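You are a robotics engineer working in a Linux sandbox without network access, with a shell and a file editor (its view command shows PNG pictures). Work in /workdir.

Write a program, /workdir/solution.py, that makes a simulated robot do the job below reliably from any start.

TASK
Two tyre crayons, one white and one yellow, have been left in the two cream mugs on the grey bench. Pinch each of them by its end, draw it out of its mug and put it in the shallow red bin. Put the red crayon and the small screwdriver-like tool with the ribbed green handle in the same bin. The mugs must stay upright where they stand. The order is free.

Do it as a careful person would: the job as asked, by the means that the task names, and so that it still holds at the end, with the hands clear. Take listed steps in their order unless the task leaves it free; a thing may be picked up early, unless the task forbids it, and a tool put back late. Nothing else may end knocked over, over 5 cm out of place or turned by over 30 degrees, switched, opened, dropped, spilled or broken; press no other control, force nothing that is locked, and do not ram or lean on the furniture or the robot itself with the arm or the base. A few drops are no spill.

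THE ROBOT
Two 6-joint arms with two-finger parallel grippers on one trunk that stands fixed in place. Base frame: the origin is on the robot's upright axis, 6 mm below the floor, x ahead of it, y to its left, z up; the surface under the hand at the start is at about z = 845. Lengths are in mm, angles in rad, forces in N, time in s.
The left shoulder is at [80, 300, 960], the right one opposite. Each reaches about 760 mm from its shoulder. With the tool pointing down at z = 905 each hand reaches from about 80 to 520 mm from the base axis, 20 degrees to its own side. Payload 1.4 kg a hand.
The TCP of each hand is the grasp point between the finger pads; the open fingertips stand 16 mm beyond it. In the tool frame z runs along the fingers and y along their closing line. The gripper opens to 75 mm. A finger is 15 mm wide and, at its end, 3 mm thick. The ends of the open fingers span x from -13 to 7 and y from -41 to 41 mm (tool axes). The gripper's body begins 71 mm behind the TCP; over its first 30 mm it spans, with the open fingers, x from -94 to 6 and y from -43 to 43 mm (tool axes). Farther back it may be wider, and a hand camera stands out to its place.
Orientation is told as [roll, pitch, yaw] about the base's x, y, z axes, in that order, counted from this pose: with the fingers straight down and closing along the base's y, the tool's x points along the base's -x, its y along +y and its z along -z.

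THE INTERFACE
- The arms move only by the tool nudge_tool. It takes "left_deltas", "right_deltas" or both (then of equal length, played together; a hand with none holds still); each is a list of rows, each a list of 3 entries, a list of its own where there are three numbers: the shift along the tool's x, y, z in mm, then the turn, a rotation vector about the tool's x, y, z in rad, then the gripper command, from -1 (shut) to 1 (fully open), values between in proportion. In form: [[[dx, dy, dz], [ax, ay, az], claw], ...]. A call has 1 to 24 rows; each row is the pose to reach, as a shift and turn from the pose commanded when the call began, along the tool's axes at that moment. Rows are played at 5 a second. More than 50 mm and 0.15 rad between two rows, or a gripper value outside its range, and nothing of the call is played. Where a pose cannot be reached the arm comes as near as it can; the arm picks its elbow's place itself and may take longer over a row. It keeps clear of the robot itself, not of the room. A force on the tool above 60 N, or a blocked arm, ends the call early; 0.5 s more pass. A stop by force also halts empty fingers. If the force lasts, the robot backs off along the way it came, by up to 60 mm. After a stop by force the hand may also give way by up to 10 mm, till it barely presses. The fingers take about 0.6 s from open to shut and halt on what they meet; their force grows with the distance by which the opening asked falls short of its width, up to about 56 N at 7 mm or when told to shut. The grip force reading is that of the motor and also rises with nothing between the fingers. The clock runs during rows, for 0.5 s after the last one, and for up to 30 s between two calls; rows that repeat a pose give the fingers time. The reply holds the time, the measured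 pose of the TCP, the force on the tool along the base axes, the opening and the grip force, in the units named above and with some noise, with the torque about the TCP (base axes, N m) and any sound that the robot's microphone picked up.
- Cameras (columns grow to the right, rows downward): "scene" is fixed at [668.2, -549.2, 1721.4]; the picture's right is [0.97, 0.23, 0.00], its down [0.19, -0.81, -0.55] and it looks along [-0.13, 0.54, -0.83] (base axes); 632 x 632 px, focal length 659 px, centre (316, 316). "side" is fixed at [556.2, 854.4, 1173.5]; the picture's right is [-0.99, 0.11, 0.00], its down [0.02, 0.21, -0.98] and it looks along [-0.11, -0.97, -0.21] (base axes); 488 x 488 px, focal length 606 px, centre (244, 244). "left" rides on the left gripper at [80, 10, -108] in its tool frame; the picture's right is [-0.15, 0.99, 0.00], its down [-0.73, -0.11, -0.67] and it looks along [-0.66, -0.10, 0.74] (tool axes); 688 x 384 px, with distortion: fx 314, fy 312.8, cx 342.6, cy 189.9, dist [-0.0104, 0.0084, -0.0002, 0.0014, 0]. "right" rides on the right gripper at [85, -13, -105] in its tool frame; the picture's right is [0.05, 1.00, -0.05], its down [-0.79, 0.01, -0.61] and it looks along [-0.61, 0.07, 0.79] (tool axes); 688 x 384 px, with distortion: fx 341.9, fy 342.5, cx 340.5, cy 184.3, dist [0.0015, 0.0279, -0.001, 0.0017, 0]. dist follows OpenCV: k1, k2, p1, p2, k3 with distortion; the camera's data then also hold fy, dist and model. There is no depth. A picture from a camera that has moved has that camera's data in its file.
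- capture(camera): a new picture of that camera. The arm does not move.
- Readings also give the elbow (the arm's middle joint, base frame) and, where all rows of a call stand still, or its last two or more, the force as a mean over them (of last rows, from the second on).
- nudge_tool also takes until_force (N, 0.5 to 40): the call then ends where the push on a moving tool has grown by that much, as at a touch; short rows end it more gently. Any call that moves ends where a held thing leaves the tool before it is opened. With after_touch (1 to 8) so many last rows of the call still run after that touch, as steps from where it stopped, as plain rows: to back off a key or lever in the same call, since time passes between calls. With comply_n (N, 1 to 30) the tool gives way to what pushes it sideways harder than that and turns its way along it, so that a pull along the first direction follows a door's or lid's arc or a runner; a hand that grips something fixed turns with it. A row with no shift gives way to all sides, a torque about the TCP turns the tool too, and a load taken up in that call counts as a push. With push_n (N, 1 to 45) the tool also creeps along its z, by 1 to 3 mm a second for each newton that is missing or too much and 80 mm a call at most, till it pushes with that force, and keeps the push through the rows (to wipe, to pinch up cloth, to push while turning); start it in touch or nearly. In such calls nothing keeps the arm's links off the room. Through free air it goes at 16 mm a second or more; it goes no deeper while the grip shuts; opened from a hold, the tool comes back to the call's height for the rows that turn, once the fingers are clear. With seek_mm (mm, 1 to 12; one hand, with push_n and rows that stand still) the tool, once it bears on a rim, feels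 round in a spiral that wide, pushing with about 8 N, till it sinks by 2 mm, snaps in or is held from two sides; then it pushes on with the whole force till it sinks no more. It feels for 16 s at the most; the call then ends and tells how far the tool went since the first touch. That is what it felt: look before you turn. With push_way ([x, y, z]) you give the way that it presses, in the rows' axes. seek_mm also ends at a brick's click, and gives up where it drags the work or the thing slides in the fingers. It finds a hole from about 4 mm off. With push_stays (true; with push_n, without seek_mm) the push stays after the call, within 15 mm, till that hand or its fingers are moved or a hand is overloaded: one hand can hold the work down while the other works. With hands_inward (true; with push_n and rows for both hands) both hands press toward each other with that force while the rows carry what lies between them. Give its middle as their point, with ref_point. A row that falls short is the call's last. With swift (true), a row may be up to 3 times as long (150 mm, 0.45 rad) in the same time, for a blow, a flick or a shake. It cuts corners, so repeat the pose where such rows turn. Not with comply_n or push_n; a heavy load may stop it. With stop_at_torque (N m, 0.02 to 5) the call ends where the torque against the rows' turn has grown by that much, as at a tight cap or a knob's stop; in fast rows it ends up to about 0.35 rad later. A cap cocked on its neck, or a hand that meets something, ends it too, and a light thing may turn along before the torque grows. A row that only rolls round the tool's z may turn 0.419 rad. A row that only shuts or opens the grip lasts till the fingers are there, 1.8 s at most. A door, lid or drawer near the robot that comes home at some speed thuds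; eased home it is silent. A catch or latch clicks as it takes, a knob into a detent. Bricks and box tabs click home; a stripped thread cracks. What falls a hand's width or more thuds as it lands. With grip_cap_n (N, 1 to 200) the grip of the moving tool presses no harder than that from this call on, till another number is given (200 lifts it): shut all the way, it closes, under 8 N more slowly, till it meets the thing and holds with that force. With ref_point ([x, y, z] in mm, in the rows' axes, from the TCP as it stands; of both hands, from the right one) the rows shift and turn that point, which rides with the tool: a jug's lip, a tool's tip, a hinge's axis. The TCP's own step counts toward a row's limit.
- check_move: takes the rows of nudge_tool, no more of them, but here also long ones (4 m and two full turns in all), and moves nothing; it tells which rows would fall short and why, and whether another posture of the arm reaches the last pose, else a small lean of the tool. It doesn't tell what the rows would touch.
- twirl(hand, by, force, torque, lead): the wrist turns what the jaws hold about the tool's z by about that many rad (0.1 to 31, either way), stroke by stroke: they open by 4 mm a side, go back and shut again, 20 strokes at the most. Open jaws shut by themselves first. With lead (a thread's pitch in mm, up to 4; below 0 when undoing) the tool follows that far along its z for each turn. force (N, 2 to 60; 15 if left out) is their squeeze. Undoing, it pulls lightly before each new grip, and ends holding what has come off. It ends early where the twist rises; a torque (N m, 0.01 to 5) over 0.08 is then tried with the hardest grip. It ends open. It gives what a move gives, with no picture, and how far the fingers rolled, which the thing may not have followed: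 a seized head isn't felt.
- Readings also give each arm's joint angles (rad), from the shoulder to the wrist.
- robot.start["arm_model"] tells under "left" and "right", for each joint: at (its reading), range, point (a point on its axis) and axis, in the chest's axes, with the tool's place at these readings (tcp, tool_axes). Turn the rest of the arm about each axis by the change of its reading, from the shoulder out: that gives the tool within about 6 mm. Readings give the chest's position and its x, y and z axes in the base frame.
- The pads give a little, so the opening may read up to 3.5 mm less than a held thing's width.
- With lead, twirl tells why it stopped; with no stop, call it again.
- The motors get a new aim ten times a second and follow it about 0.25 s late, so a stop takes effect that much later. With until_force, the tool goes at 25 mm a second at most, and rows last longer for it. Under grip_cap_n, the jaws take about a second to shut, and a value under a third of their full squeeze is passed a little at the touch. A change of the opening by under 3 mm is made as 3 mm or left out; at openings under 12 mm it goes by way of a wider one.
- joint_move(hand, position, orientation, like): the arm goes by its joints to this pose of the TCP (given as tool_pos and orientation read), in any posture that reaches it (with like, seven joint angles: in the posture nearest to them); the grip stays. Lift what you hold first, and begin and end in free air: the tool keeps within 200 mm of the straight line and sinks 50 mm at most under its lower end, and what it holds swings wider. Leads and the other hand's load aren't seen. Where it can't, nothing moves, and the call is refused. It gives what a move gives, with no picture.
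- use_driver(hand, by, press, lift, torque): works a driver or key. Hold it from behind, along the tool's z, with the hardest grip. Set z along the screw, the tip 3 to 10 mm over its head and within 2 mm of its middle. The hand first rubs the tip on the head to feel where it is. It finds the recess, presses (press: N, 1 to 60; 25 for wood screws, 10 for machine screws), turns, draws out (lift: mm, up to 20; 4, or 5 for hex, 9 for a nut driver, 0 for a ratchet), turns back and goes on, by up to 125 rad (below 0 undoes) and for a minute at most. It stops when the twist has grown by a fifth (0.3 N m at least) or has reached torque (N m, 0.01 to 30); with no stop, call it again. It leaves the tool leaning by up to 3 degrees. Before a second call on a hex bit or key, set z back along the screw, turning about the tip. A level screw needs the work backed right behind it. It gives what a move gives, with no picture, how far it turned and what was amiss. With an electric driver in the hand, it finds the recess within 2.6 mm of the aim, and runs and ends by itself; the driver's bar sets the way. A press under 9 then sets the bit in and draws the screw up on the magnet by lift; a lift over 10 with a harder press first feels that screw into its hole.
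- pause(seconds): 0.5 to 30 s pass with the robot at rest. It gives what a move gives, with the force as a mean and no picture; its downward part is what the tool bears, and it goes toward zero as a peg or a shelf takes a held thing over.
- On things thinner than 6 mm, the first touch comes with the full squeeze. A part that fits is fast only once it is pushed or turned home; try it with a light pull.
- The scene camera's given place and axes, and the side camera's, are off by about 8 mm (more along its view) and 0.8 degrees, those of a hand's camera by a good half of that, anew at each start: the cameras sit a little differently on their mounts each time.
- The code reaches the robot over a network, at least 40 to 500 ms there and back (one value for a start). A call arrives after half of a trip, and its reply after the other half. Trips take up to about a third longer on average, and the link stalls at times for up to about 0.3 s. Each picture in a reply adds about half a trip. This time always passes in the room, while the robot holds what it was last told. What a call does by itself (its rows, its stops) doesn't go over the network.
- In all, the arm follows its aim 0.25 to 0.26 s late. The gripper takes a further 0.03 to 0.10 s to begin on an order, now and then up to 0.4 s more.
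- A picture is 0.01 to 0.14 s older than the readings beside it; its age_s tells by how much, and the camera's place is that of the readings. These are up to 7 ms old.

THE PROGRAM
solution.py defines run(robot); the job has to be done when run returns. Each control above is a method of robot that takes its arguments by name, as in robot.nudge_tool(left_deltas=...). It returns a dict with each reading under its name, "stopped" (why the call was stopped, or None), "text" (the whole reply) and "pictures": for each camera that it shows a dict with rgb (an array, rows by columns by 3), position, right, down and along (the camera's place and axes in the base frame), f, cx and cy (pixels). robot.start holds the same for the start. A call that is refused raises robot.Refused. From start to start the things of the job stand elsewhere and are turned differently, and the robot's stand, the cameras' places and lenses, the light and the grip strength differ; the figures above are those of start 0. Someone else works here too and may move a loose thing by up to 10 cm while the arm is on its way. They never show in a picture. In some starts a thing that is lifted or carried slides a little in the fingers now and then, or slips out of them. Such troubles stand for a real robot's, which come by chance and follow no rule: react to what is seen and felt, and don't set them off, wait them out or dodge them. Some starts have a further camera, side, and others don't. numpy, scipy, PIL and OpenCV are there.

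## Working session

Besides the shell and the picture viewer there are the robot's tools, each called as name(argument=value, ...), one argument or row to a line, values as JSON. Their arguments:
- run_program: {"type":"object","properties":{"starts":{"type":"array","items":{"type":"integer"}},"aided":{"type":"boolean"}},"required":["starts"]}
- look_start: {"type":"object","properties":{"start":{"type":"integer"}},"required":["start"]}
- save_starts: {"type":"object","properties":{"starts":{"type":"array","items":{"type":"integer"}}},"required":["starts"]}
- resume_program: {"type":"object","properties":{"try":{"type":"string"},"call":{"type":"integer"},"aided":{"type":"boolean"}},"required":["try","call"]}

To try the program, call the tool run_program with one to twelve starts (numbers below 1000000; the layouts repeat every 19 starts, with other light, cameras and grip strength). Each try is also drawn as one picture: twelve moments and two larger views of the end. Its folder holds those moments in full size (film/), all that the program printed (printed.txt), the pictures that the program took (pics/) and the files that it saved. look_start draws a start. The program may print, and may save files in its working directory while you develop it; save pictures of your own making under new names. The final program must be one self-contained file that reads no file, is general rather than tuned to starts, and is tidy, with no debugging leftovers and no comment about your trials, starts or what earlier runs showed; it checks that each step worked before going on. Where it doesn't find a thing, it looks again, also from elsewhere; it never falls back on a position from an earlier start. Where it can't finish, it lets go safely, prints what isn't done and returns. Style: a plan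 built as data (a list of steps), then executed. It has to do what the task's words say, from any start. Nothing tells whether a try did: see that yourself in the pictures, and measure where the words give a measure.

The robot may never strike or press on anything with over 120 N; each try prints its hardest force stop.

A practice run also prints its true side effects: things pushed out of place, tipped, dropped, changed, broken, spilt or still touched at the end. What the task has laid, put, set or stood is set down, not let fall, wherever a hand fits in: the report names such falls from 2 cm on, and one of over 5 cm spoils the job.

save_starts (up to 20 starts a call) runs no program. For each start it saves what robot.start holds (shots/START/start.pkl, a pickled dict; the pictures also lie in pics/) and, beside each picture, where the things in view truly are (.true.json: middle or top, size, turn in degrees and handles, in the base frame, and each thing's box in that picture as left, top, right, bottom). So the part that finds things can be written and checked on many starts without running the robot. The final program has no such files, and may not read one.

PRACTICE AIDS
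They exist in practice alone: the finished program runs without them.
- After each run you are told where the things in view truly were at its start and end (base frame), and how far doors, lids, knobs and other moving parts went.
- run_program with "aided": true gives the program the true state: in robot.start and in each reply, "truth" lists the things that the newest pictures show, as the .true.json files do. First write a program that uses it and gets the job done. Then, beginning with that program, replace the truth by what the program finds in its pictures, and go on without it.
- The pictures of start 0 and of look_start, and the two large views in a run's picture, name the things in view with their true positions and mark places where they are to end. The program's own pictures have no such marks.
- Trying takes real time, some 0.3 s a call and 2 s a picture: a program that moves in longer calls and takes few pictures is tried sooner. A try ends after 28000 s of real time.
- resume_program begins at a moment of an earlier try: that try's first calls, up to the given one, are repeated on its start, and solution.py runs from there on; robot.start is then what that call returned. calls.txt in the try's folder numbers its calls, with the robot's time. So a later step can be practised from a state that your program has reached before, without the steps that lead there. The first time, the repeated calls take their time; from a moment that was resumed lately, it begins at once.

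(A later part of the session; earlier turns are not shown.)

```bash
cd /workdir && cat dev/src/30_pictures.py dev/src/40_world.py
```

```text
# ----------------------------------------------------------------------------- pictures
# A tone is brightness, red less green and green less blue, in logarithms and counted from
# the grey of the bench.  A colour gives for each of these where it fades in and out.

ANY = (-9, -8, 8, 9)
COLOURS = {
    "red": (ANY, (0.4, 0.65, 8, 9), (-9, -8, 0.45, 0.7)),
    "green": (ANY, (-9, -8, -0.25, -0.1), (-0.1, 0.1, 8, 9)),
    "yellow": (ANY, (-0.3, -0.1, 0.35, 0.5), (0.3, 0.6, 8, 9)),
    "brass": (ANY, (-0.1, 0.0, 0.35, 0.5), (0.1, 0.3, 8, 9)),
    "cream": ((-0.4, 0.15, 8, 9), (-0.25, -0.12, 0.15, 0.35), (-0.2, -0.02, 0.3, 0.45)),
    "white": ((-0.7, -0.2, 8, 9), (-0.25, -0.12, 0.2, 0.45), (-0.35, -0.2, 0.15, 0.35)),
    "black": ((-9, -8, 0.0, 1.2), (-0.5, -0.25, 0.25, 0.6), (-0.6, -0.3, 0.3, 0.6)),
    "grey": ((-0.55, -0.45, 8, 9), (-0.3, -0.2, 0.1, 0.25), (-0.4, -0.3, 0.1, 0.2)),
}


def likeness(tones, colours):
    """From 0 to 1, how much the tones look like one of the colours."""
    return np.max([np.prod([np.interp(tones[..., i], fades, [0, 1, 1, 0])
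                            for i, fades in enumerate(COLOURS[colour])], 0)
                   for colour in colours.split()], 0)


def sample(image, pixels):
    rows = pixels.reshape(-1, pixels.shape[-2], 2).astype(np.float32)
    values = cv2.remap(image, rows, None, cv2.INTER_LINEAR, borderMode=cv2.BORDER_REPLICATE)
    return values.reshape(pixels.shape[:-1] + image.shape[2:])


class Picture:
    """An undistorted picture, with the readings of the arm that carries its camera."""

    def __init__(self, camera, data, arm):
        self.camera = camera
        self.focal = np.array([data["f"], data.get("fy", data["f"])])
        self.centre = np.array([data["cx"], data["cy"]])
        self.size = np.array(data["rgb"].shape[1::-1])
        lens = np.block([[np.diag(self.focal), self.centre[:, None]], [Z]])
        source, _ = cv2.initUndistortRectifyMap(lens, np.array(data.get("dist", [0.0] * 5)), None,
                                                lens, tuple(self.size), cv2.CV_32FC2)
        self.rgb = cv2.GaussianBlur(sample(data["rgb"].astype(np.float32), source), (0, 0), 0.7)
        red, green, blue = np.moveaxis(np.log(self.rgb + 8), -1, 0)
        self.tones = np.dstack([(red + green + blue) / 3, red - green, green - blue])
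        axes = Rotation.from_matrix(np.transpose([data["right"], data["down"], data["along"]]))
        self.mount = self.nominal = pose(axes.as_matrix(), data["position"])
        inside = ((source > 0) & (source < self.size - 1)).all(-1)
        self.valid = self.unhidden = ndimage.binary_erosion(inside, iterations=4).astype(np.uint8)
        if arm:
            self.posture, self.fingers = arm.posture, Fingers(arm.width)
            self.mount = inverse(arm.forward(arm.posture)) @ self.nominal

    def project(self, points):
        """The pixels of points in the camera's frame."""
        return points[..., :2] / np.maximum(points[..., 2:], 5) * self.focal + self.centre

    def silhouette(self, shape, placing, margin=0):
        mask = np.zeros_like(self.valid)
        for part in shape.parts:
            corners = np.round(8 * self.project(apply(placing, part))).astype(np.int32)
            cv2.fillConvexPoly(mask, cv2.convexHull(corners), 1, shift=3)
        return cv2.dilate(mask, np.ones((2 * margin + 1,) * 2, np.uint8))

    def border(self, corners, placing):
        """Points round a convex part as the camera sees it, and their outward directions."""
        seen = apply(placing, corners)
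        pixels = self.project(seen)
        loop = cv2.convexHull(pixels.astype(np.float32), returnPoints=False)[:, 0]
        loop = np.append(loop, loop[0])
        sides = np.diff(pixels[loop], axis=0)
        way = np.concatenate([[0], np.cumsum(np.minimum(norm(sides), 400) + 1e-6)])
        stops = np.arange(0.5, way[-1], np.clip(way[-1] / 60, 3, 8))
        points = np.stack([np.interp(stops, way, axis) for axis in corners[loop].T], -1)
        return points, unit(sides[np.searchsorted(way, stops) - 1, ::-1] * [1, -1])

    def outline(self, shape, placing):
        """The same for a whole shape, with the near lip of its mouth if it has one."""
        borders = [self.border(part, placing) for part in shape.parts]
        points, outward = (np.concatenate(values) for values in zip(*borders))
        own = self.silhouette(shape, placing)
        outer = sample(own, self.project(apply(placing, points)) + 2.5 * outward) == 0
        points, outward = points[outer], outward[outer]
        if shape.mouth is not None:
            lip, away = self.border(shape.mouth, placing)
            across = away @ placing[:2, :3]
            near = (across * unit(lip * [1, 1, 0])).sum(-1) > 0
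            near &= unit(lip[:, :2]) @ unit(inverse(placing)[:2, 3]) > 0.45
            points = np.vstack([points, (lip - shape.wall * across)[near]])
            outward = np.vstack([outward, -away[near]])
        return points, outward

    def evidence(self, pixels, outward, colours, span=1.8):
        """From 0 to 1, how much each place looks like the edge of a thing of that colour."""
        inner, outer = (sample(self.tones, pixels + side * outward) for side in (-span, span))
        contrast = norm(inner - outer)
        return likeness(inner, colours) * contrast**2 / (contrast**2 + 0.1**2)

    def edges(self, pixels, outward, colours, reach):
        """The nearest such edges along the outward directions, and how sure each is."""
        steps = np.arange(-reach - 2, reach + 2.1, 0.5)
        lines = pixels[:, None] + steps[:, None] * outward[:, None]
        lines = lines + np.array([-1.5, 0, 1.5])[:, None, None, None] * outward[:, None, ::-1] * [1, -1]
        tones, rgb = sample(self.tones, lines).mean(0), sample(self.rgb, lines).mean(0)
        contrast, change = (norm(np.gradient(values, 0.5, axis=1)) for values in (tones, rgb))
        merit = (contrast >= ndimage.maximum_filter1d(contrast, 5, axis=1)) * ramp(contrast, 0.012, 0.06)
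        merit = merit * np.roll(likeness(tones, colours), 4, axis=1) * (np.abs(steps) <= reach)
        best = (merit * np.exp(-(steps / reach)**2)).argmax(1)
        weights = change**2 * (np.abs(steps - steps[best, None]) < 1.6) + 1e-9
        offsets = weights @ steps / weights.sum(1)
        return pixels + offsets[:, None] * outward, merit[np.arange(len(best)), best]


# ------------------------------------------------------------------ what is where

@dataclass(eq=False)
class Thing:
    name: str
    shape: object
    colours: str
    carrier: object = None      # a hand's name, another thing, or None for the bench
    base: np.ndarray = None     # its pose on the carrier; None while it has not been found
    views: dict = field(default_factory=dict)   # the last pictures that showed it, with its pose in them
    pivot: float = 0.0          # the place along its x about which it may turn


class Belief:
    """A normal distribution over named groups of unknowns."""

    def __init__(self):
        self.slots, self.mean, self.covariance = {}, np.zeros(0), np.zeros((0, 0))

    def reset(self, name, spreads):
        if name not in self.slots:
            self.slots[name] = len(self.mean) + np.arange(len(spreads))
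            self.mean, self.covariance = (np.pad(v, (0, len(spreads))) for v in (self.mean, self.covariance))
        slot = self.slots[name]
        self.mean[slot] = self.covariance[slot] = self.covariance[:, slot] = 0
        self.loosen(name, spreads)

    def loosen(self, name, spreads):
        self.covariance[self.slots[name], self.slots[name]] += np.square(spreads) + 1e-10

    def get(self, name, state=None):
        return (self.mean if state is None else state)[..., self.slots[name]]

    def slopes(self, function, state):
        """The value of a function of the unknowns and its derivatives."""
        values = function(state + 1e-5 * np.eye(len(state) + 1, len(state), -1))
        return values[0], (values[1:] - values[0]).T / 1e-5

    def update(self, state, errors, slopes, weights):
        """The mean, covariance and surprise that follow from errors measured at the state."""
        prior = inverse(self.covariance)
        covariance = inverse(prior + slopes.T * weights @ slopes)
        change = covariance @ (slopes.T * weights) @ (slopes @ (state - self.mean) - errors)
        return self.mean + change, (covariance + covariance.T) / 2, np.sqrt(change @ prior @ change)


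class World:
    """The things' poses and the errors of arms and cameras, estimated together from pictures."""
    FREE = [12, 12, 0.2, 0.002, 0.002, 0.15]    # spread of a thing newly found on a level surface
    ARM_ERRORS = {"base": [12, 12, 12, 0.01, 0.01, 0], "joints": [0.015] * 3 + [0.05] * 3,
                  "play": [0.0012] * 3 + [0.003] * 3, "sag": [0.6] * 6, "mount": [4, 4, 7] + [0.007] * 3}

    def __init__(self, robot, arms):
        self.robot, self.arms = robot, arms
        self.bin = Thing("red bin", BIN, "red")
        self.mugs = [Thing(f"{side} mug", MUG, "cream") for side in HANDS]
        self.rods = {name: Thing(name, shape, colours) for name, shape, colours in (
            ("green tool", DRIVER, "green brass"), ("red crayon", CRAYON, "red"),
            ("yellow crayon", CRAYON, "yellow"), ("white crayon", CRAYON, "white"))}
        self.things = [self.bin, *self.mugs, *self.rods.values()]
        self.level = min(arm.forward(arm.posture)[2, 3] for arm in arms.values()) - START_HEIGHT
        self.greys, self.clutter = {}, None
        self.belief = Belief()
        self.belief.reset("bench", [10])
        self.belief.reset("girth", [0])
        self.belief.reset("scene", [8, 8, 14, 0.015, 0.015, 0.015])
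        for hand, name in itertools.product(HANDS, self.ARM_ERRORS):
            self.belief.reset((hand, name), self.ARM_ERRORS[name])
        for thing in self.things:
            self.belief.reset(thing, np.zeros(6))
            self.belief.reset((thing, "size"), [thing.shape.size_spread])

    def known(self):
        return [thing for thing in self.things if thing.base is not None]

    def bench(self, state=None):
        return self.level + self.belief.get("bench", state)[..., 0]

    def misreading(self, hand, posture, state=None):
        joints, play, sag = (self.belief.get((hand, name), state) for name in ("joints", "play", "sag"))
        return joints + play + (1 + sag) * self.arms[hand].sag(posture)

    def footing(self, hand, state=None):
        base = self.arms[hand].base
        return shift(base) @ twist(self.belief.get((hand, "base"), state)) @ shift(-base)

    def tool(self, hand, posture=None, state=None):
        """Where the tool truly is at a posture as read."""
        arm = self.arms[hand]
        posture = arm.posture if posture is None else posture
        return self.footing(hand, state) @ arm.forward(posture + self.misreading(hand, posture, state))

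    def posture(self, hand, tool):
        """The posture as read at which the tool truly has that pose."""
        posture = self.arms[hand].backward(inverse(self.footing(hand)) @ tool)
        return posture - self.misreading(hand, posture)

    def camera(self, picture, state=None):
        if picture.camera not in HANDS:
            return picture.mount @ twist(self.belief.get("scene", state))
        error = twist(self.belief.get((picture.camera, "mount"), state))
        return self.tool(picture.camera, picture.posture, state) @ picture.mount @ error

    def pose(self, item, state=None):
        """The pose of a thing, a hand or the bench."""
        if item is None:
            return shift(np.multiply.outer(self.bench(state), Z))
        if item in HANDS:
            return self.tool(item, state=state)
        placed = self.pose(item.carrier, state) @ item.base
        if item not in self.things:
            return placed
        return placed @ shift(item.pivot * X) @ twist(self.belief.get(item, state)) @ shift(-item.pivot * X)

    def scale(self, thing, state=None):
        """The thing's size; a six-sided crayon also looks thicker from one side than from another."""
        if thing not in self.things:
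            return pose()
        girth = self.belief.get("girth", state) * (Y + Z) * (thing.shape is CRAYON)
        return pose((1 + self.belief.get((thing, "size"), state) + girth)[..., None] * np.eye(3))

    def solid(self, thing, state=None):
        """Carries the thing's shape to its true place and size."""
        return self.pose(thing, state) @ self.scale(thing, state)

    def middle(self, thing):
        return spot(self.pose(thing), thing.shape.middle)

    def put(self, thing, carrier, where, spreads, pivot=None):
        thing.base, thing.carrier, thing.views = inverse(self.pose(carrier)) @ where, carrier, {}
        thing.pivot = thing.shape.middle[0] if pivot is None else pivot
        self.belief.reset(thing, spreads)

    def forget(self, thing):
        thing.base, thing.carrier, thing.views = None, None, {}

    def correct(self, thing, change):
        """Moves the estimate of a thing in its own frame and keeps its pictures."""
        views = {picture: placing @ change for picture, placing in thing.views.items()}
        self.put(thing, thing.carrier, self.pose(thing) @ change, np.multiply(self.FREE, 0.25))
        thing.views = views

    def distance(self, points, things):
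        """How far the points are from the nearest of the things, up to 70 mm."""
        result = np.full(points.shape[:-1], 70.0)
        for thing in things:
            near = norm(points - self.middle(thing)) < 150
            distances = thing.shape.distance(apply(inverse(self.solid(thing)), points[near]))
            result[near] = np.minimum(result[near], distances)
        return result

    def visible(self, picture, thing, camera, solid):
        """The part of the thing's outline that nothing known hides, and its share of the whole."""
        placing = inverse(camera) @ solid
        points, outward = picture.outline(thing.shape, placing)
        seen = apply(placing, points)
        pixels = picture.project(seen)
        if not len(points):
            return points, pixels, outward, 0
        if thing in self.things:
            free = (sample(picture.unhidden, pixels) > 0) & (seen[:, 2] > 30)
        else:
            free = (sample(picture.valid, pixels) > 0) & (points[:, 2] > -28)
        starts = apply(solid, points)
        rays, lengths = unit(camera[:3, 3] - starts), norm(camera[:3, 3] - starts)
        for other in self.known():
            offsets = spot(self.solid(other), other.shape.middle) - starts
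            along = (offsets * rays).sum(-1)
            near = free & (norm(offsets - along[:, None] * rays) < 100) & (along > -100) & (along < lengths + 100)
            if other is not thing and near.any():
                steps = np.clip(along[near, None] + np.arange(-99, 100, 3), 4, lengths[near, None])
                trail = starts[near, None] + steps[..., None] * rays[near, None]
                free[near] = self.distance(trail, [other]).min(-1) > 0.6
        return points[free], pixels[free], outward[free], free.mean()

    def match(self, picture, thing, needed=0.45):
        """Fits the thing's outline near where it is expected.

        Gives the share of the outline that was found, or None where too little is in view.
        """
        self.belief.reset("girth", [0.06])
        belief, state = self.belief, self.belief.mean

        def view(state):
            return self.visible(picture, thing, self.camera(picture, state), self.solid(thing, state))

        def project(states):
            placings = inverse(self.camera(picture, states)) @ self.solid(thing, states)
            return picture.project(apply(placings, points))

        points, pixels, outward, share = view(state)
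        if len(points) < 10:
            return None
        _, slopes = belief.slopes(lambda states: project(states).mean(1), state)
        spread = slopes @ belief.covariance @ slopes.T + np.eye(2)
        limits = np.minimum(np.sqrt(np.diag(spread)) * 3.5, 90) // 1.5
        if limits.max() > 20 and share < 0.6 and thing.carrier is None:
            return None
        shifts = 1.5 * grid(*(np.arange(-limit, limit + 1) for limit in limits))
        merit = picture.evidence(pixels + shifts[:, None], outward, thing.colours, 2.5).mean(1)
        pixels = pixels + shifts[np.argmax(merit - 0.01 * (shifts @ inverse(spread) * shifts).sum(1))]
        for reach in (8, 6, 4, 3, 2)[0 if limits.max() > 8 else 2:]:
            edges, sureness = picture.edges(pixels, outward, thing.colours, reach)
            misses = ((pixels - edges) * outward).sum(1) / 2
            for _ in range(3):
                errors, slopes = belief.slopes(lambda states: ((project(states) - edges) * outward).sum(-1), state)
                weights = sureness / ((reach / 3)**2 + misses**2) * min(1, 16 / len(points))
                better, covariance, surprise = belief.update(state, errors, slopes, weights)
                state, misses = better, errors + slopes @ (better - state)
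            points, pixels, outward, _ = view(state)
            if len(points) < 8:
                return 0
        edges, sureness = picture.edges(pixels, outward, thing.colours, 2)
        support = np.mean((sureness > 0.2) & (norm(edges - pixels) < 1.5))
        self.last = (support, surprise, len(points))  #DEV
        if support < needed or surprise > 7:
            return 0
        belief.mean, belief.covariance = state, covariance
        belief.reset("girth", [0])
        return support

    def capture(self, camera):
        picture = Picture(camera, self.robot.capture(camera=camera)["pictures"][camera], self.arms.get(camera))
        if camera not in self.greys:
            bench = grid(np.arange(350, 700, 10), np.arange(-350, 350, 10), [self.bench()])
            pixels = picture.project(apply(inverse(picture.nominal), bench))
            self.greys[camera] = np.median(sample(picture.tones, pixels)[sample(picture.valid, pixels) > 0], 0)
        picture.tones -= self.greys[camera]
        if camera in HANDS:
            self.match(picture, Thing("fingers", picture.fingers, "black", camera, pose()))
            placing = inverse(self.camera(picture)) @ self.tool(camera)
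            picture.unhidden = picture.valid & ~picture.silhouette(picture.fingers, placing, 4)
        return picture

    def fit(self, picture):
        """Fits all known things to the picture, doubting the arm's errors anew if they fit badly.

        Gives the things that should be in it and are not.
        """
        belief, hand = self.belief, picture.camera
        before, outcomes = (belief.mean, belief.covariance), []
        for doubt in (0.01, 0.3, 1) if hand in HANDS else (0,):
            belief.mean, belief.covariance = (values.copy() for values in before)
            if doubt:
                belief.reset((hand, "play"), self.ARM_ERRORS["play"])
                for name in ("base", "joints"):
                    belief.loosen((hand, name), np.multiply(doubt, self.ARM_ERRORS[name]))
            shares = {thing: self.match(picture, thing) for thing in self.known()[::-1 if doubt == 1 else 1]}
            found = [thing for thing in shares if shares[thing]]
            if not outcomes or len(found) > 1:
                merit = sum(shares[thing] for thing in found) - 0.4 * bool(outcomes)
                outcomes.append((merit, belief.mean, belief.covariance, shares))
            if sum(share - 0.7 for share in shares.values() if share is not None) >= 0:
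                break
        _, belief.mean, belief.covariance, shares = max(outcomes, key=lambda outcome: outcome[0])
        picture.pose = self.camera(picture)
        picture.shares = shares  #DEV
        for thing in filter(shares.get, shares):
            self.note(picture, thing)
        return [thing for thing in shares if shares[thing] == 0]

    def note(self, picture, thing):
        thing.views = dict(list(thing.views.items())[-7:])
        thing.views[picture] = inverse(self.camera(picture)) @ self.pose(thing)
```

```bash
cd /workdir && cat dev/src/45_find.py dev/src/60_plan.py
```

```text
# ------------------------------------------------------------------------------ finding

def hollowness(picture, where):
    """From 0 to 1, how much the top of a mug there looks open: darker than its lip, and cream."""
    inside, lip = (np.median(sample(picture.tones, picture.project(apply(inverse(picture.pose) @ where, ring))), 0)
                   for ring in (MUG.mouth * [0.5, 0.5, 1], MUG.mouth))
    return ramp(lip[0] - inside[0], -0.05, 0.1) * ramp(inside[2] + inside[1] / 2, 0.02, 0.08)


def candidates(world, picture, thing):
    """Places on the bench where the picture shows such a thing: (merit, pose), best first."""
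    shape, to_camera = thing.shape, inverse(picture.pose)
    others = [other for other in world.known() if thing not in (other, other.carrier)]
    free = picture.unhidden.copy()
    for other in others:
        free &= ~picture.silhouette(other.shape, to_camera @ world.solid(other), 2)
    level = world.bench() + shape.rest + shape.middle[2]
    cells = grid(*(np.arange(*ends, 40) for ends in WORK_AREA), [level])
    shifts = grid(np.arange(-20, 21, 4), np.arange(-20, 21, 4), [0])
    pixels = picture.project(apply(to_camera, cells[:, None] + shifts))
    cover = (likeness(sample(picture.tones, pixels), thing.colours.split()[0]) * sample(free, pixels)).mean(1)
    order = np.argsort(-cover)[:300 if shape is MUG else 16]
    results = []
    for cell in cells[order[cover[order] > (0.05 if shape.rest else 0.6)]]:
        span = max(1.8, 3 * picture.focal[0] / norm(spot(to_camera, cell)))
        for yaw in [0] if shape is MUG else np.radians(np.arange(0, 360, 7.5)):
            where = pose(turn(Z, yaw), cell) @ shift(-shape.middle)
            points, outward = picture.outline(shape, to_camera @ where)
            points, outward = (values[::len(values) // 50 + 1] for values in (points, outward))
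            pixels = picture.project(apply(to_camera, apply(where, points) + shifts[:, None]))
            merits = picture.evidence(pixels, outward, thing.colours, span)
            if thing.colours not in ("cream", "white"):
                merits *= 1 - likeness(sample(picture.tones, pixels + 2.5 * span * outward), thing.colours)
            merits = np.where(sample(free, pixels), merits, 0.25).mean(1)
            where = shift(shifts[merits.argmax()]) @ where
            results.append((merits.max() * (hollowness(picture, where) if shape is MUG else 1), where))
    distinct = []
    for merit, where in sorted(results, key=lambda result: -result[0]):
        if merit > 0.55 and all(norm(spot(where - kept, shape.middle)) > 60 for _, kept in distinct):
            distinct.append((merit, where))
    return distinct[:3]


def try_at(world, picture, thing, carrier, where, spreads, needed=0.6):
    """Takes the thing to be about there if the newest picture of a camera bears that out."""
    belief = world.belief
    was, before = dict(vars(thing)), (belief.mean.copy(), belief.covariance.copy())
    world.put(thing, carrier, where, spreads)
    if world.match(picture, thing, needed):
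        world.note(picture, thing)
        return True
    vars(thing).update(was)
    belief.mean, belief.covariance = before
    return False


def discover(world, picture, thing, within=np.inf):
    """Searches the picture for the thing on the bench, so far at most from where it was."""
    was = None if thing.base is None else world.middle(thing)
    return any(try_at(world, picture, thing, None, where, world.FREE)
               for _, where in candidates(world, picture, thing)
               if was is None or norm(spot(where, thing.shape.middle) - was) < within)


def check_ends(world, thing):
    """Turns the bin or a lying rod end for end if its pictures speak for that."""
    flip = turn_about(thing.shape.middle, Z, np.pi)
    changes = [pose()] + [shift(step * X) @ flip for step in ((4, 10, 16) if thing.shape is CRAYON else (0,))]
    merits = np.zeros(len(changes))
    for (picture, placing), (index, change) in itertools.product(thing.views.items(), enumerate(changes)):
        camera = world.pose(thing) @ inverse(placing)
        _, pixels, outward, _ = world.visible(picture, thing, camera, world.solid(thing) @ change)
        if len(pixels):
            merits[index] += (picture.evidence(pixels, outward, thing.colours) - 0.5).sum()
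    if merits.argmax():
        world.correct(thing, changes[merits.argmax()])


def look(world, camera):
    """Takes a picture, fits what is known to it, and searches it for what seems to have moved."""
    picture = world.capture(camera)
    for thing in world.fit(picture):
        if thing.carrier is None and discover(world, picture, thing, 140):
            print(f"   rediscovered {thing.name} in {camera}", world.middle(thing).round())  #DEV
            pass  #DEV
    for thing in world.known():
        if picture in thing.views and thing.shape is not MUG and thing.carrier is None:
            check_ends(world, thing)
    return picture


def tube_merits(holder, poses, centres, radii, colours, ends=False, count=8):
    """How well a tube fits the last pictures of its holder, for each pose in the holder's frame."""
    tangents = unit(np.gradient(centres, axis=0)) @ np.swapaxes(poses[:, :3, :3], 1, 2)
    centres, merits = apply(poses, centres), np.zeros(len(poses))
    for picture, placing in list(holder.views.items())[-count:]:
        eye = inverse(placing)[:3, 3]
        zoom = picture.focal[0] / norm(eye - centres[:, -1].mean(0))
        sideways = radii[:, None] * unit(np.cross(tangents, eye - centres))
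        borders = [(centres + sideways, centres, 1), (centres - sideways, centres, 1)]
        if ends:
            borders.append(((centres + 2 * tangents)[:, -1:], centres[:, -1:], 4))
        for points, inner, weight in borders:
            pixels = picture.project(apply(placing, points))
            outward = unit(pixels - picture.project(apply(placing, inner)))
            shown = sample(picture.unhidden, pixels) * ~holder.shape.hides(points, eye)
            evidence = picture.evidence(pixels, outward, colours, max(1.8, 1.5 * zoom))
            merits += weight * zoom * ((evidence - 0.35) * shown).sum(1)
    return merits


def find_handle(world, mug):
    turns = pose(turn(Z, np.radians(np.arange(0, 360, 3))))
    merits = tube_merits(mug, turns, MUG.handle, np.full(len(MUG.handle), 5.8), "cream")
    world.correct(mug, turns[merits.argmax()])


def standing_poses():
    """The ways in which a crayon can stand in a mug: upright, or leaning on its lip."""
    feet = grid(np.arange(-28, 29, 2), np.arange(-28, 29, 2), [MUG.floor])
    upright = pose(frame(Z, Y), feet[norm(feet[:, :2]) < 29])
    ways = grid(np.radians(np.arange(0, 360, 4)), np.arange(-28, 21, 4), np.arange(-18, 19, 6))
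    heading, x, y = ways[norm(ways[:, 1:]) < 29].T
    feet = np.stack([x, y, MUG.floor + 2.4 - 0.075 * x], -1)
    reach = MUG.lip * X + (MUG.height - MUG.wall) * Z - feet
    clear = (CRAYON.radius(norm(reach)) + MUG.wall) / norm(reach)
    axes = unit(unit(reach) + clear[:, None] * unit(np.cross(reach, Y)))
    leaning = pose(turn(Z, heading)) @ pose(frame(axes, unit(np.cross(Z, axes))), feet)
    return np.concatenate([upright, leaning])


def find_in_mug(mug, rod, count):
    """The best merit and pose for the crayon in the mug."""
    poses, places = standing_poses(), np.array([50, 58, 66, 74, 80, 86, 91, 96, 101, 105, 109, 113])
    merits = tube_merits(mug, poses, places[:, None] * X, CRAYON.radius(places), rod.colours, True, count)
    return merits.max(), poses[merits.argmax()]


def find_in_bin(holder, rod, count):
    """The best merit and pose for the rod in the bin, on the floor or on another rod."""
    shape, (beads, radii) = rod.shape, rod.shape.beads()
    x, y, yaw, slope = grid(np.arange(-24, 25, 6), np.arange(-42, 43, 2), np.radians(np.arange(0, 360, 3)), [0]).T
    middles = np.stack([x, y, np.full(len(x), BIN.floor + shape.rest)], -1)
    poses = pose(turn(Z, yaw) @ turn(Y, slope), middles) @ shift(-shape.length / 2 * X)
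    poses = poses[(BIN.room(apply(poses, beads)) - radii).min(1) > -3]
    merits = tube_merits(holder, poses, beads, radii, rod.colours, True, count)
    return merits.max(), poses[merits.argmax()]


def bare_parts(picture):
    """Where the picture shows bench or wall: large, even and without colour."""
    even = ndimage.gaussian_gradient_magnitude(picture.tones[..., 0], 1.5) < 0.022
    parts, _ = ndimage.label(ndimage.binary_opening(even & (likeness(picture.tones, "grey") > 0.5), iterations=3))
    return (parts > 0) & (np.bincount(parts.ravel())[parts] > 3000)


def map_clutter(world, pictures):
    """A grid of distances to whatever else stands on the bench, carved out of the pictures."""
    ranges = [np.arange(*ends, CELL) for ends in (*WORK_AREA, (0, 360))]
    cells = grid(*ranges).reshape(*map(len, ranges), 3) + (world.bench() + CELL / 2) * Z
    empty, foreign = np.zeros((2,) + cells.shape[:3])
    for picture in pictures:
        to_camera, shown, bare = inverse(world.camera(picture)), picture.unhidden.copy(), bare_parts(picture)
        for thing in world.known():
            shown &= ~picture.silhouette(thing.shape, to_camera @ world.solid(thing), 2)
        pixels = picture.project(apply(to_camera, cells))
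        empty += sample(shown & bare, pixels)
        foreign += sample(shown & ~bare, pixels)
    filled = np.logical_and.accumulate((foreign > 1) & (empty == 0), axis=2) & (ranges[2] < 240)
    filled &= ndimage.binary_opening(filled[..., 3], iterations=2)[..., None]
    filled &= world.distance(cells[:, :, :1], world.known()) > 25
    filled &= cells[..., 0] > min([world.middle(thing)[0] for thing in world.known()], default=0) - 50
    return ndimage.distance_transform_edt(~filled) * CELL - CELL / 2 if filled.any() else None


# ------------------------------------------------------------------------ choosing poses

def minimise(cost, *bounds):
    """About the lowest cost within the bounds and its parameters, by differential evolution."""
    random, (low, high) = np.random.default_rng(0), np.transpose(bounds)
    free = np.count_nonzero(high - low)
    trials = random.uniform(low, high, (500 * free, len(bounds)))
    kept = trials[np.argsort(cost(trials))[:25 * free]]
    costs = cost(kept)
    for _ in range(10 * free):
        leaders = random.choice(kept[np.argsort(costs)[:len(kept) // 6]], len(kept))
        strides = leaders - kept + random.permutation(kept) - random.permutation(kept)
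        trials = np.clip(kept + random.uniform(0.1, 1, (len(kept), 1)) * strides, low, high)
        new = cost(trials)
        kept, costs = np.where((new < costs)[:, None], trials, kept), np.minimum(new, costs)
    return costs.min(), kept[costs.argmin()]


def hand_balls(arm, width):
    """Centres and radii of balls that cover fingers, gripper body and camera, in the tool frame."""
    finger = Fingers(width).corners(np.array([16.0, 12, 7, 2, -4, -10, -17, -24, -32, -40, -47, -50, -62]))
    finger = np.vstack([finger, [[1, width / 2 + 1.5, 16], [1, 0, 16], [-80, width / 2 + 22, -49]]])
    fingers = np.vstack([finger, finger * [1, -1, 1]])
    groups = [(fingers, 0.06 * (16 - fingers[:, 2])),
              (grid([-8, -44, -80], [-44, -15, 15, 44], [-76]), 20),
              (grid([-44], [0], [-115, -170]), 40),
              (np.linspace(arm.camera, [0, 0, -135], 4), 25)]
    return (np.vstack([centres for centres, _ in groups]),
            np.concatenate([np.broadcast_to(radii, len(centres)) for centres, radii in groups]))


def arm_balls(world, hand, postures, width):
    """The same for hand and forearm at the given postures, in the base frame."""
    arm = world.arms[hand]
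    centres, radii = hand_balls(arm, width)
    forearm = np.linspace(X, Y, 5) @ arm.joints(postures)
    return (np.concatenate([apply(world.tool(hand, postures), centres), forearm], -2),
            np.append(radii, [55] * 5))


def clutter_gaps(world, centres):
    if world.clutter is None:
        return np.full(centres.shape[:-1], 99.0)
    cells = np.round((centres - [WORK_AREA[0][0], WORK_AREA[1][0], world.bench()]) / CELL).astype(int)
    inside = np.clip(cells, 0, np.array(world.clutter.shape) - 1)
    return world.clutter[tuple(np.moveaxis(inside, -1, 0))] + CELL * norm(cells - inside)


def wall_gap(world, centres, radii):
    """The least gap between the balls and bin or mugs; the fingers may not straddle a wall."""
    holders, fingers = [thing for thing in world.known() if thing.shape in (BIN, MUG)], radii < 10
    gap = (world.distance(centres[:, ~fingers], holders) - radii[~fingers]).min(1)
    for holder in holders:
        near = norm(centres[:, 0] - world.middle(holder)) < 210
        points = apply(inverse(world.solid(holder)), centres[near][:, fingers])
        either_side = (holder.shape.clearances(points) - radii[fingers]).min(-1).max(0)
        gap[near] = np.minimum(gap[near], either_side)
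    return gap


def awkwardness(world, hand, tools, width, rod, floor=0.0):
    """The cost of tool poses for being near the joints' limits or near anything but the rod."""
    postures = world.posture(hand, tools)
    slack = world.arms[hand].slack(postures) - norm((world.tool(hand, postures) - tools)[:, :3, 3]) / 200
    centres, radii = arm_balls(world, hand, postures, width)
    rods = [other for other in world.rods.values() if other in world.known() and other is not rod]
    gap = wall_gap(world, centres, radii)
    rod_gap, clutter_gap, height = ((distances - radii).min(1) for distances in (
        world.distance(centres, rods), clutter_gaps(world, centres), centres[..., 2] - world.bench()))
    return (15 * lack(slack, 0.15) + 1500 * lack(slack, 0.01) + 8 * postures[:, 4]**4
            + 20 * lack(gap, 2.5) + 3 * lack(gap, 4.5) + 0.25 * lack(gap, 12)
            + 20 * lack(height - floor, 1.5) + 0.7 * lack(rod_gap, 2) + 0.3 * lack(clutter_gap, 15))


def way_out(tool, height):
    """A lift that begins along the pads, so that neither finger sweeps what is between them.

    A hand that lies flat also backs off, to keep the place in view.
    """
    _, closing, forward = np.moveaxis(tool[..., :3, :3], -1, 0)
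    away = unit(Z - forward * ramp(forward[..., 2:], -0.7, -0.45))
    along = unit(away - closing * (away * closing).sum(-1, keepdims=True))
    return min(height, NEAR) * along + max(height - NEAR, 0) * away


def way_up(world, hand, tool, lift, pivot=None, wanted=0.0):
    """Tool poses along a lift, pitched up about the pivot as wanted or as the arm's reach needs."""
    arm = world.arms[hand]
    pivot = tool[:3, 3] if pivot is None else pivot
    axis, angles = unit(np.cross(tool[:3, 3] - arm.base, Z)), np.linspace(-0.5, 1.5, 101)
    slack = arm.slack(world.posture(hand, shift(lift) @ turn_about(pivot, axis, angles) @ tool))
    angle, shares = angles[np.argmin(lack(slack, 0.05) + 0.01 * np.abs(angles - wanted))], np.linspace(0, 1, 9)
    return shift(shares[:, None] * lift) @ turn_about(pivot, axis, shares * angle) @ tool


def way_across(world, hand, goal):
    """Postures from the present one to the goal, rising on the way as far as needed."""
    arm, other = world.arms[hand], world.arms[HANDS[hand == "left"]]
    shares = np.linspace(0, 1, 25)[1:, None]
    hump = np.sin(np.pi * shares).clip(0)**0.6 * [0, -1, 0, 0, 0, 0]
    rises = np.arange(0, 0.6, 0.05)
    ways = arm.posture + (goal - arm.posture) * (3 - 2 * shares) * shares**2 + rises[:, None, None] * hump
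    centres, radii = arm_balls(world, hand, ways, arm.width)
    for thing in world.known():
        if thing.carrier == hand:
            beads, sizes = thing.shape.beads()
            held = apply(world.tool(hand, ways) @ inverse(world.tool(hand)) @ world.pose(thing), beads)
            centres, radii = np.concatenate([centres, held], -2), np.append(radii, sizes)
    parked = apply(other.forward(other.posture), grid([-20], [0], [-30, -100, -170]))
    gaps = np.min([world.distance(centres, [thing for thing in world.known() if thing.carrier != hand]),
                   centres[..., 2] - world.bench(), clutter_gaps(world, centres),
                   norm(centres[..., None, :] - parked).min(-1) - 70], 0)
    costs = (lack((gaps - radii).min(-1), 25)**2).mean(1) + 30 * rises + 1e4 * lack(arm.slack(ways).min(1), -0.03)
    return ways[costs.argmin()]


@dataclass
class Pinch:
    cost: float
    hand: str
    grip: np.ndarray    # the tool's pose in the rod's frame
    cover: float        # how long a piece of the rod's thick part lies between the pads
    lean: float         # the lean that is left when the hand has stood the rod up


def pad_weights(shape, in_hand):
    """Places along a rod, and how well each lies between the pads."""
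    places = np.arange(0.5, shape.length)
    x, _, z = np.moveaxis(apply(in_hand, places[:, None] * X), -1, 0)
    inset = np.min([Fingers.edge - x, Fingers.places[-1] - z, z + 9,
                    0.73 * (x - np.interp(z, Fingers.places, Fingers.slant))], 0)
    return places, ramp(inset, -1, 4)


def pinched_place(shape, in_hand):
    places, weights = pad_weights(shape, in_hand)
    return np.average(places, weights=weights + 1e-9)


def stood_up(world, rod, lean, share=1.0):
    """The crayon's pose on the way to standing in the middle of its mug with that lean."""
    where, share = world.pose(rod), np.asarray(share)
    change = share * (np.arccos(min(where[2, 0], 1)) - lean)
    foot = spot(world.pose(rod.carrier), np.multiply.outer(MUG.floor + CRAYON.rest * lean, Z))
    return pose(turn(unit(np.cross(where[:3, 0], Z)), change) @ where[:3, :3],
                where[:3, 3] + share[..., None] * (foot - where[:3, 3]))


def choose_pinch(world, rod, hands, to_stand_up=False):
    """The best way to pinch the rod where it is: by its end in a mug, or else near its middle."""
    shape, where, standing = rod.shape, world.pose(rod), rod.carrier in world.mugs
    width = 2 * shape.rest + APPROACH

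    def grips(trials):
        place, spin, slant, depth, skew, _ = np.moveaxis(trials, -1, 0)
        rotation = turn(X, spin) @ turn(Z, skew) @ turn(Y, -np.pi / 2 - slant) @ turn(Z, roll)
        return pose(rotation, place[..., None] * X) @ shift(-depth[..., None] * Z + X)

    def covers(grip):
        places, weights = pad_weights(shape, inverse(grip))
        return weights @ (places < shape.body), weights @ (places >= shape.body)

    def cost(trials):
        tools, (thick, thin) = where @ grips(trials), covers(grips(trials))
        place, _, slant, depth, skew, lean = trials.T
        passed = [tools, shift(way_out(tools, NEAR)) @ tools]
        if to_stand_up:
            costs = 1.5 * lack(thick + thin, 20) + 4 * lack(thick + thin, 9) + 40 * skew**2 + 40 * lean
            passed.append(stood_up(world, rod, lean) @ grips(trials))
        elif standing:
            costs = 1.5 * lack(thick + 0.3 * thin, 20) + 12 * np.abs(slant - 1.15)
        else:
            costs = 0.02 * (place - 0.55 * shape.body)**2 + 2.5 * lack(-depth, -8) + 4 * (slant - np.pi / 2)**2
        return (costs + 15 * tools[:, 2, 1]**2 + 200 * lack(-tools[:, 2, 2], 0.35)
                + np.max([awkwardness(world, hand, poses, width, rod) for poses in passed], 0))

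    bounds = ([(88, 114), (-3.5, 3.5), (-0.3, 1.5), (2, 13)] if standing else
              [(15, shape.body - 12), (-0.9, 0.9), (0.5, 2.65), (6, 15)])
    bounds += [(-0.45, 0.45), (0, 0.27)] if to_stand_up else [(0, 0)] * 2
    options = []
    for hand, roll in itertools.product(hands, [0] if standing else [0, np.pi]):
        value, best = minimise(cost, *bounds)
        options.append(Pinch(value + 10 * hands.index(hand), hand, grips(best), covers(grips(best))[0], best[-1]))
        options[-1].p = best  #DEV
        if options[-1].cost < 10:
            break
    return min(options, key=lambda option: option.cost)


@dataclass
class Laying:
    cost: float
    tools: np.ndarray   # tool poses in the bin's frame, from the first touch to letting go
    rod: np.ndarray     # the rod's pose there when it is let go
    swing: float        # how far the rod turns between the pads meanwhile


def choose_laying(world, rod, hand, in_hand):
    """The best way to lay the rod flat in the bin: one end touches, then the other follows."""
    shape, where = rod.shape, world.pose(world.bin)
    pinched = X * pinched_place(shape, in_hand)
    upside_down = np.pi * (in_hand[2, 2] > 0)
    beads, radii = shape.beads()
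    laid = [thing for thing in world.known() if thing.carrier is world.bin]

    def poses(trials, share):
        x, y, yaw, bank, pitch, kept, height = np.moveaxis(trials, -1, 0)
        slope = np.clip(pitch, -kept, kept)
        final = pose(turn(Z, yaw) @ turn(Y, slope) @ turn(X, bank + upside_down)) @ shift(-shape.length / 2 * X)
        lowest = (apply(final, beads)[..., 2] - radii).min(-1)
        final = shift(np.stack([x, y, BIN.floor + height - lowest], -1)) @ final
        foot, swing = np.where((pitch > 0)[..., None], beads[-1], beads[0]), (pitch - slope) * np.cos(upside_down)
        first, now = (final @ turn_about(foot, Y, angle) for angle in (swing, (1 - share) * swing))
        return shift(spot(now - first, pinched)) @ first @ inverse(in_hand), now, np.abs(swing), norm(foot - pinched)

    def cost(trials):
        first, (last, final, swing, lever) = poses(trials, 0)[0], poses(trials, 1)
        points = apply(final, beads)
        room = (BIN.room(apply(inverse(world.scale(world.bin)), points)) - radii).min(1)
        apart = (world.distance(apply(where, points), laid) - radii).min(1)
        fall = spot(final, 1.1 * shape.middle)[:, 2] - BIN.floor - shape.rest
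        return (fall + 0.15 * lack(-fall, -10)**2 + 8 * lack(room, 4) + 1.5 * lack(room, 8) + 1.5 * lack(apart, 2)
                + (3 * (swing > 0) + 14 * swing) * (1 + lack(lever, 28)) + 3 * trials[:, 3]**2
                + 0.15 * (BIN.width - np.abs(points[..., 1]).min(1)) + 300 * lack(-last[:, 2, 2], 0.25)
                + np.maximum(awkwardness(world, hand, where @ first, 2 * shape.rest, rod, BIN.floor),
                             awkwardness(world, hand, where @ last, 2 * shape.rest + RELEASE, rod, BIN.floor)))

    value, best = min((minimise(cost, (-25, 25), (-38, 38), (yaw - 0.9, yaw + 0.9), (-0.95, 0.95), (-1, 1),
                                (0.05, 0.3), (0, 16)) for yaw in (0, np.pi)), key=lambda result: result[0])
    tools, rods, swing, _ = poses(best, np.linspace(0, 1, 9))
    result = Laying(value, tools, rods[-1], swing)
    result.p = best  #DEV
    return result
```

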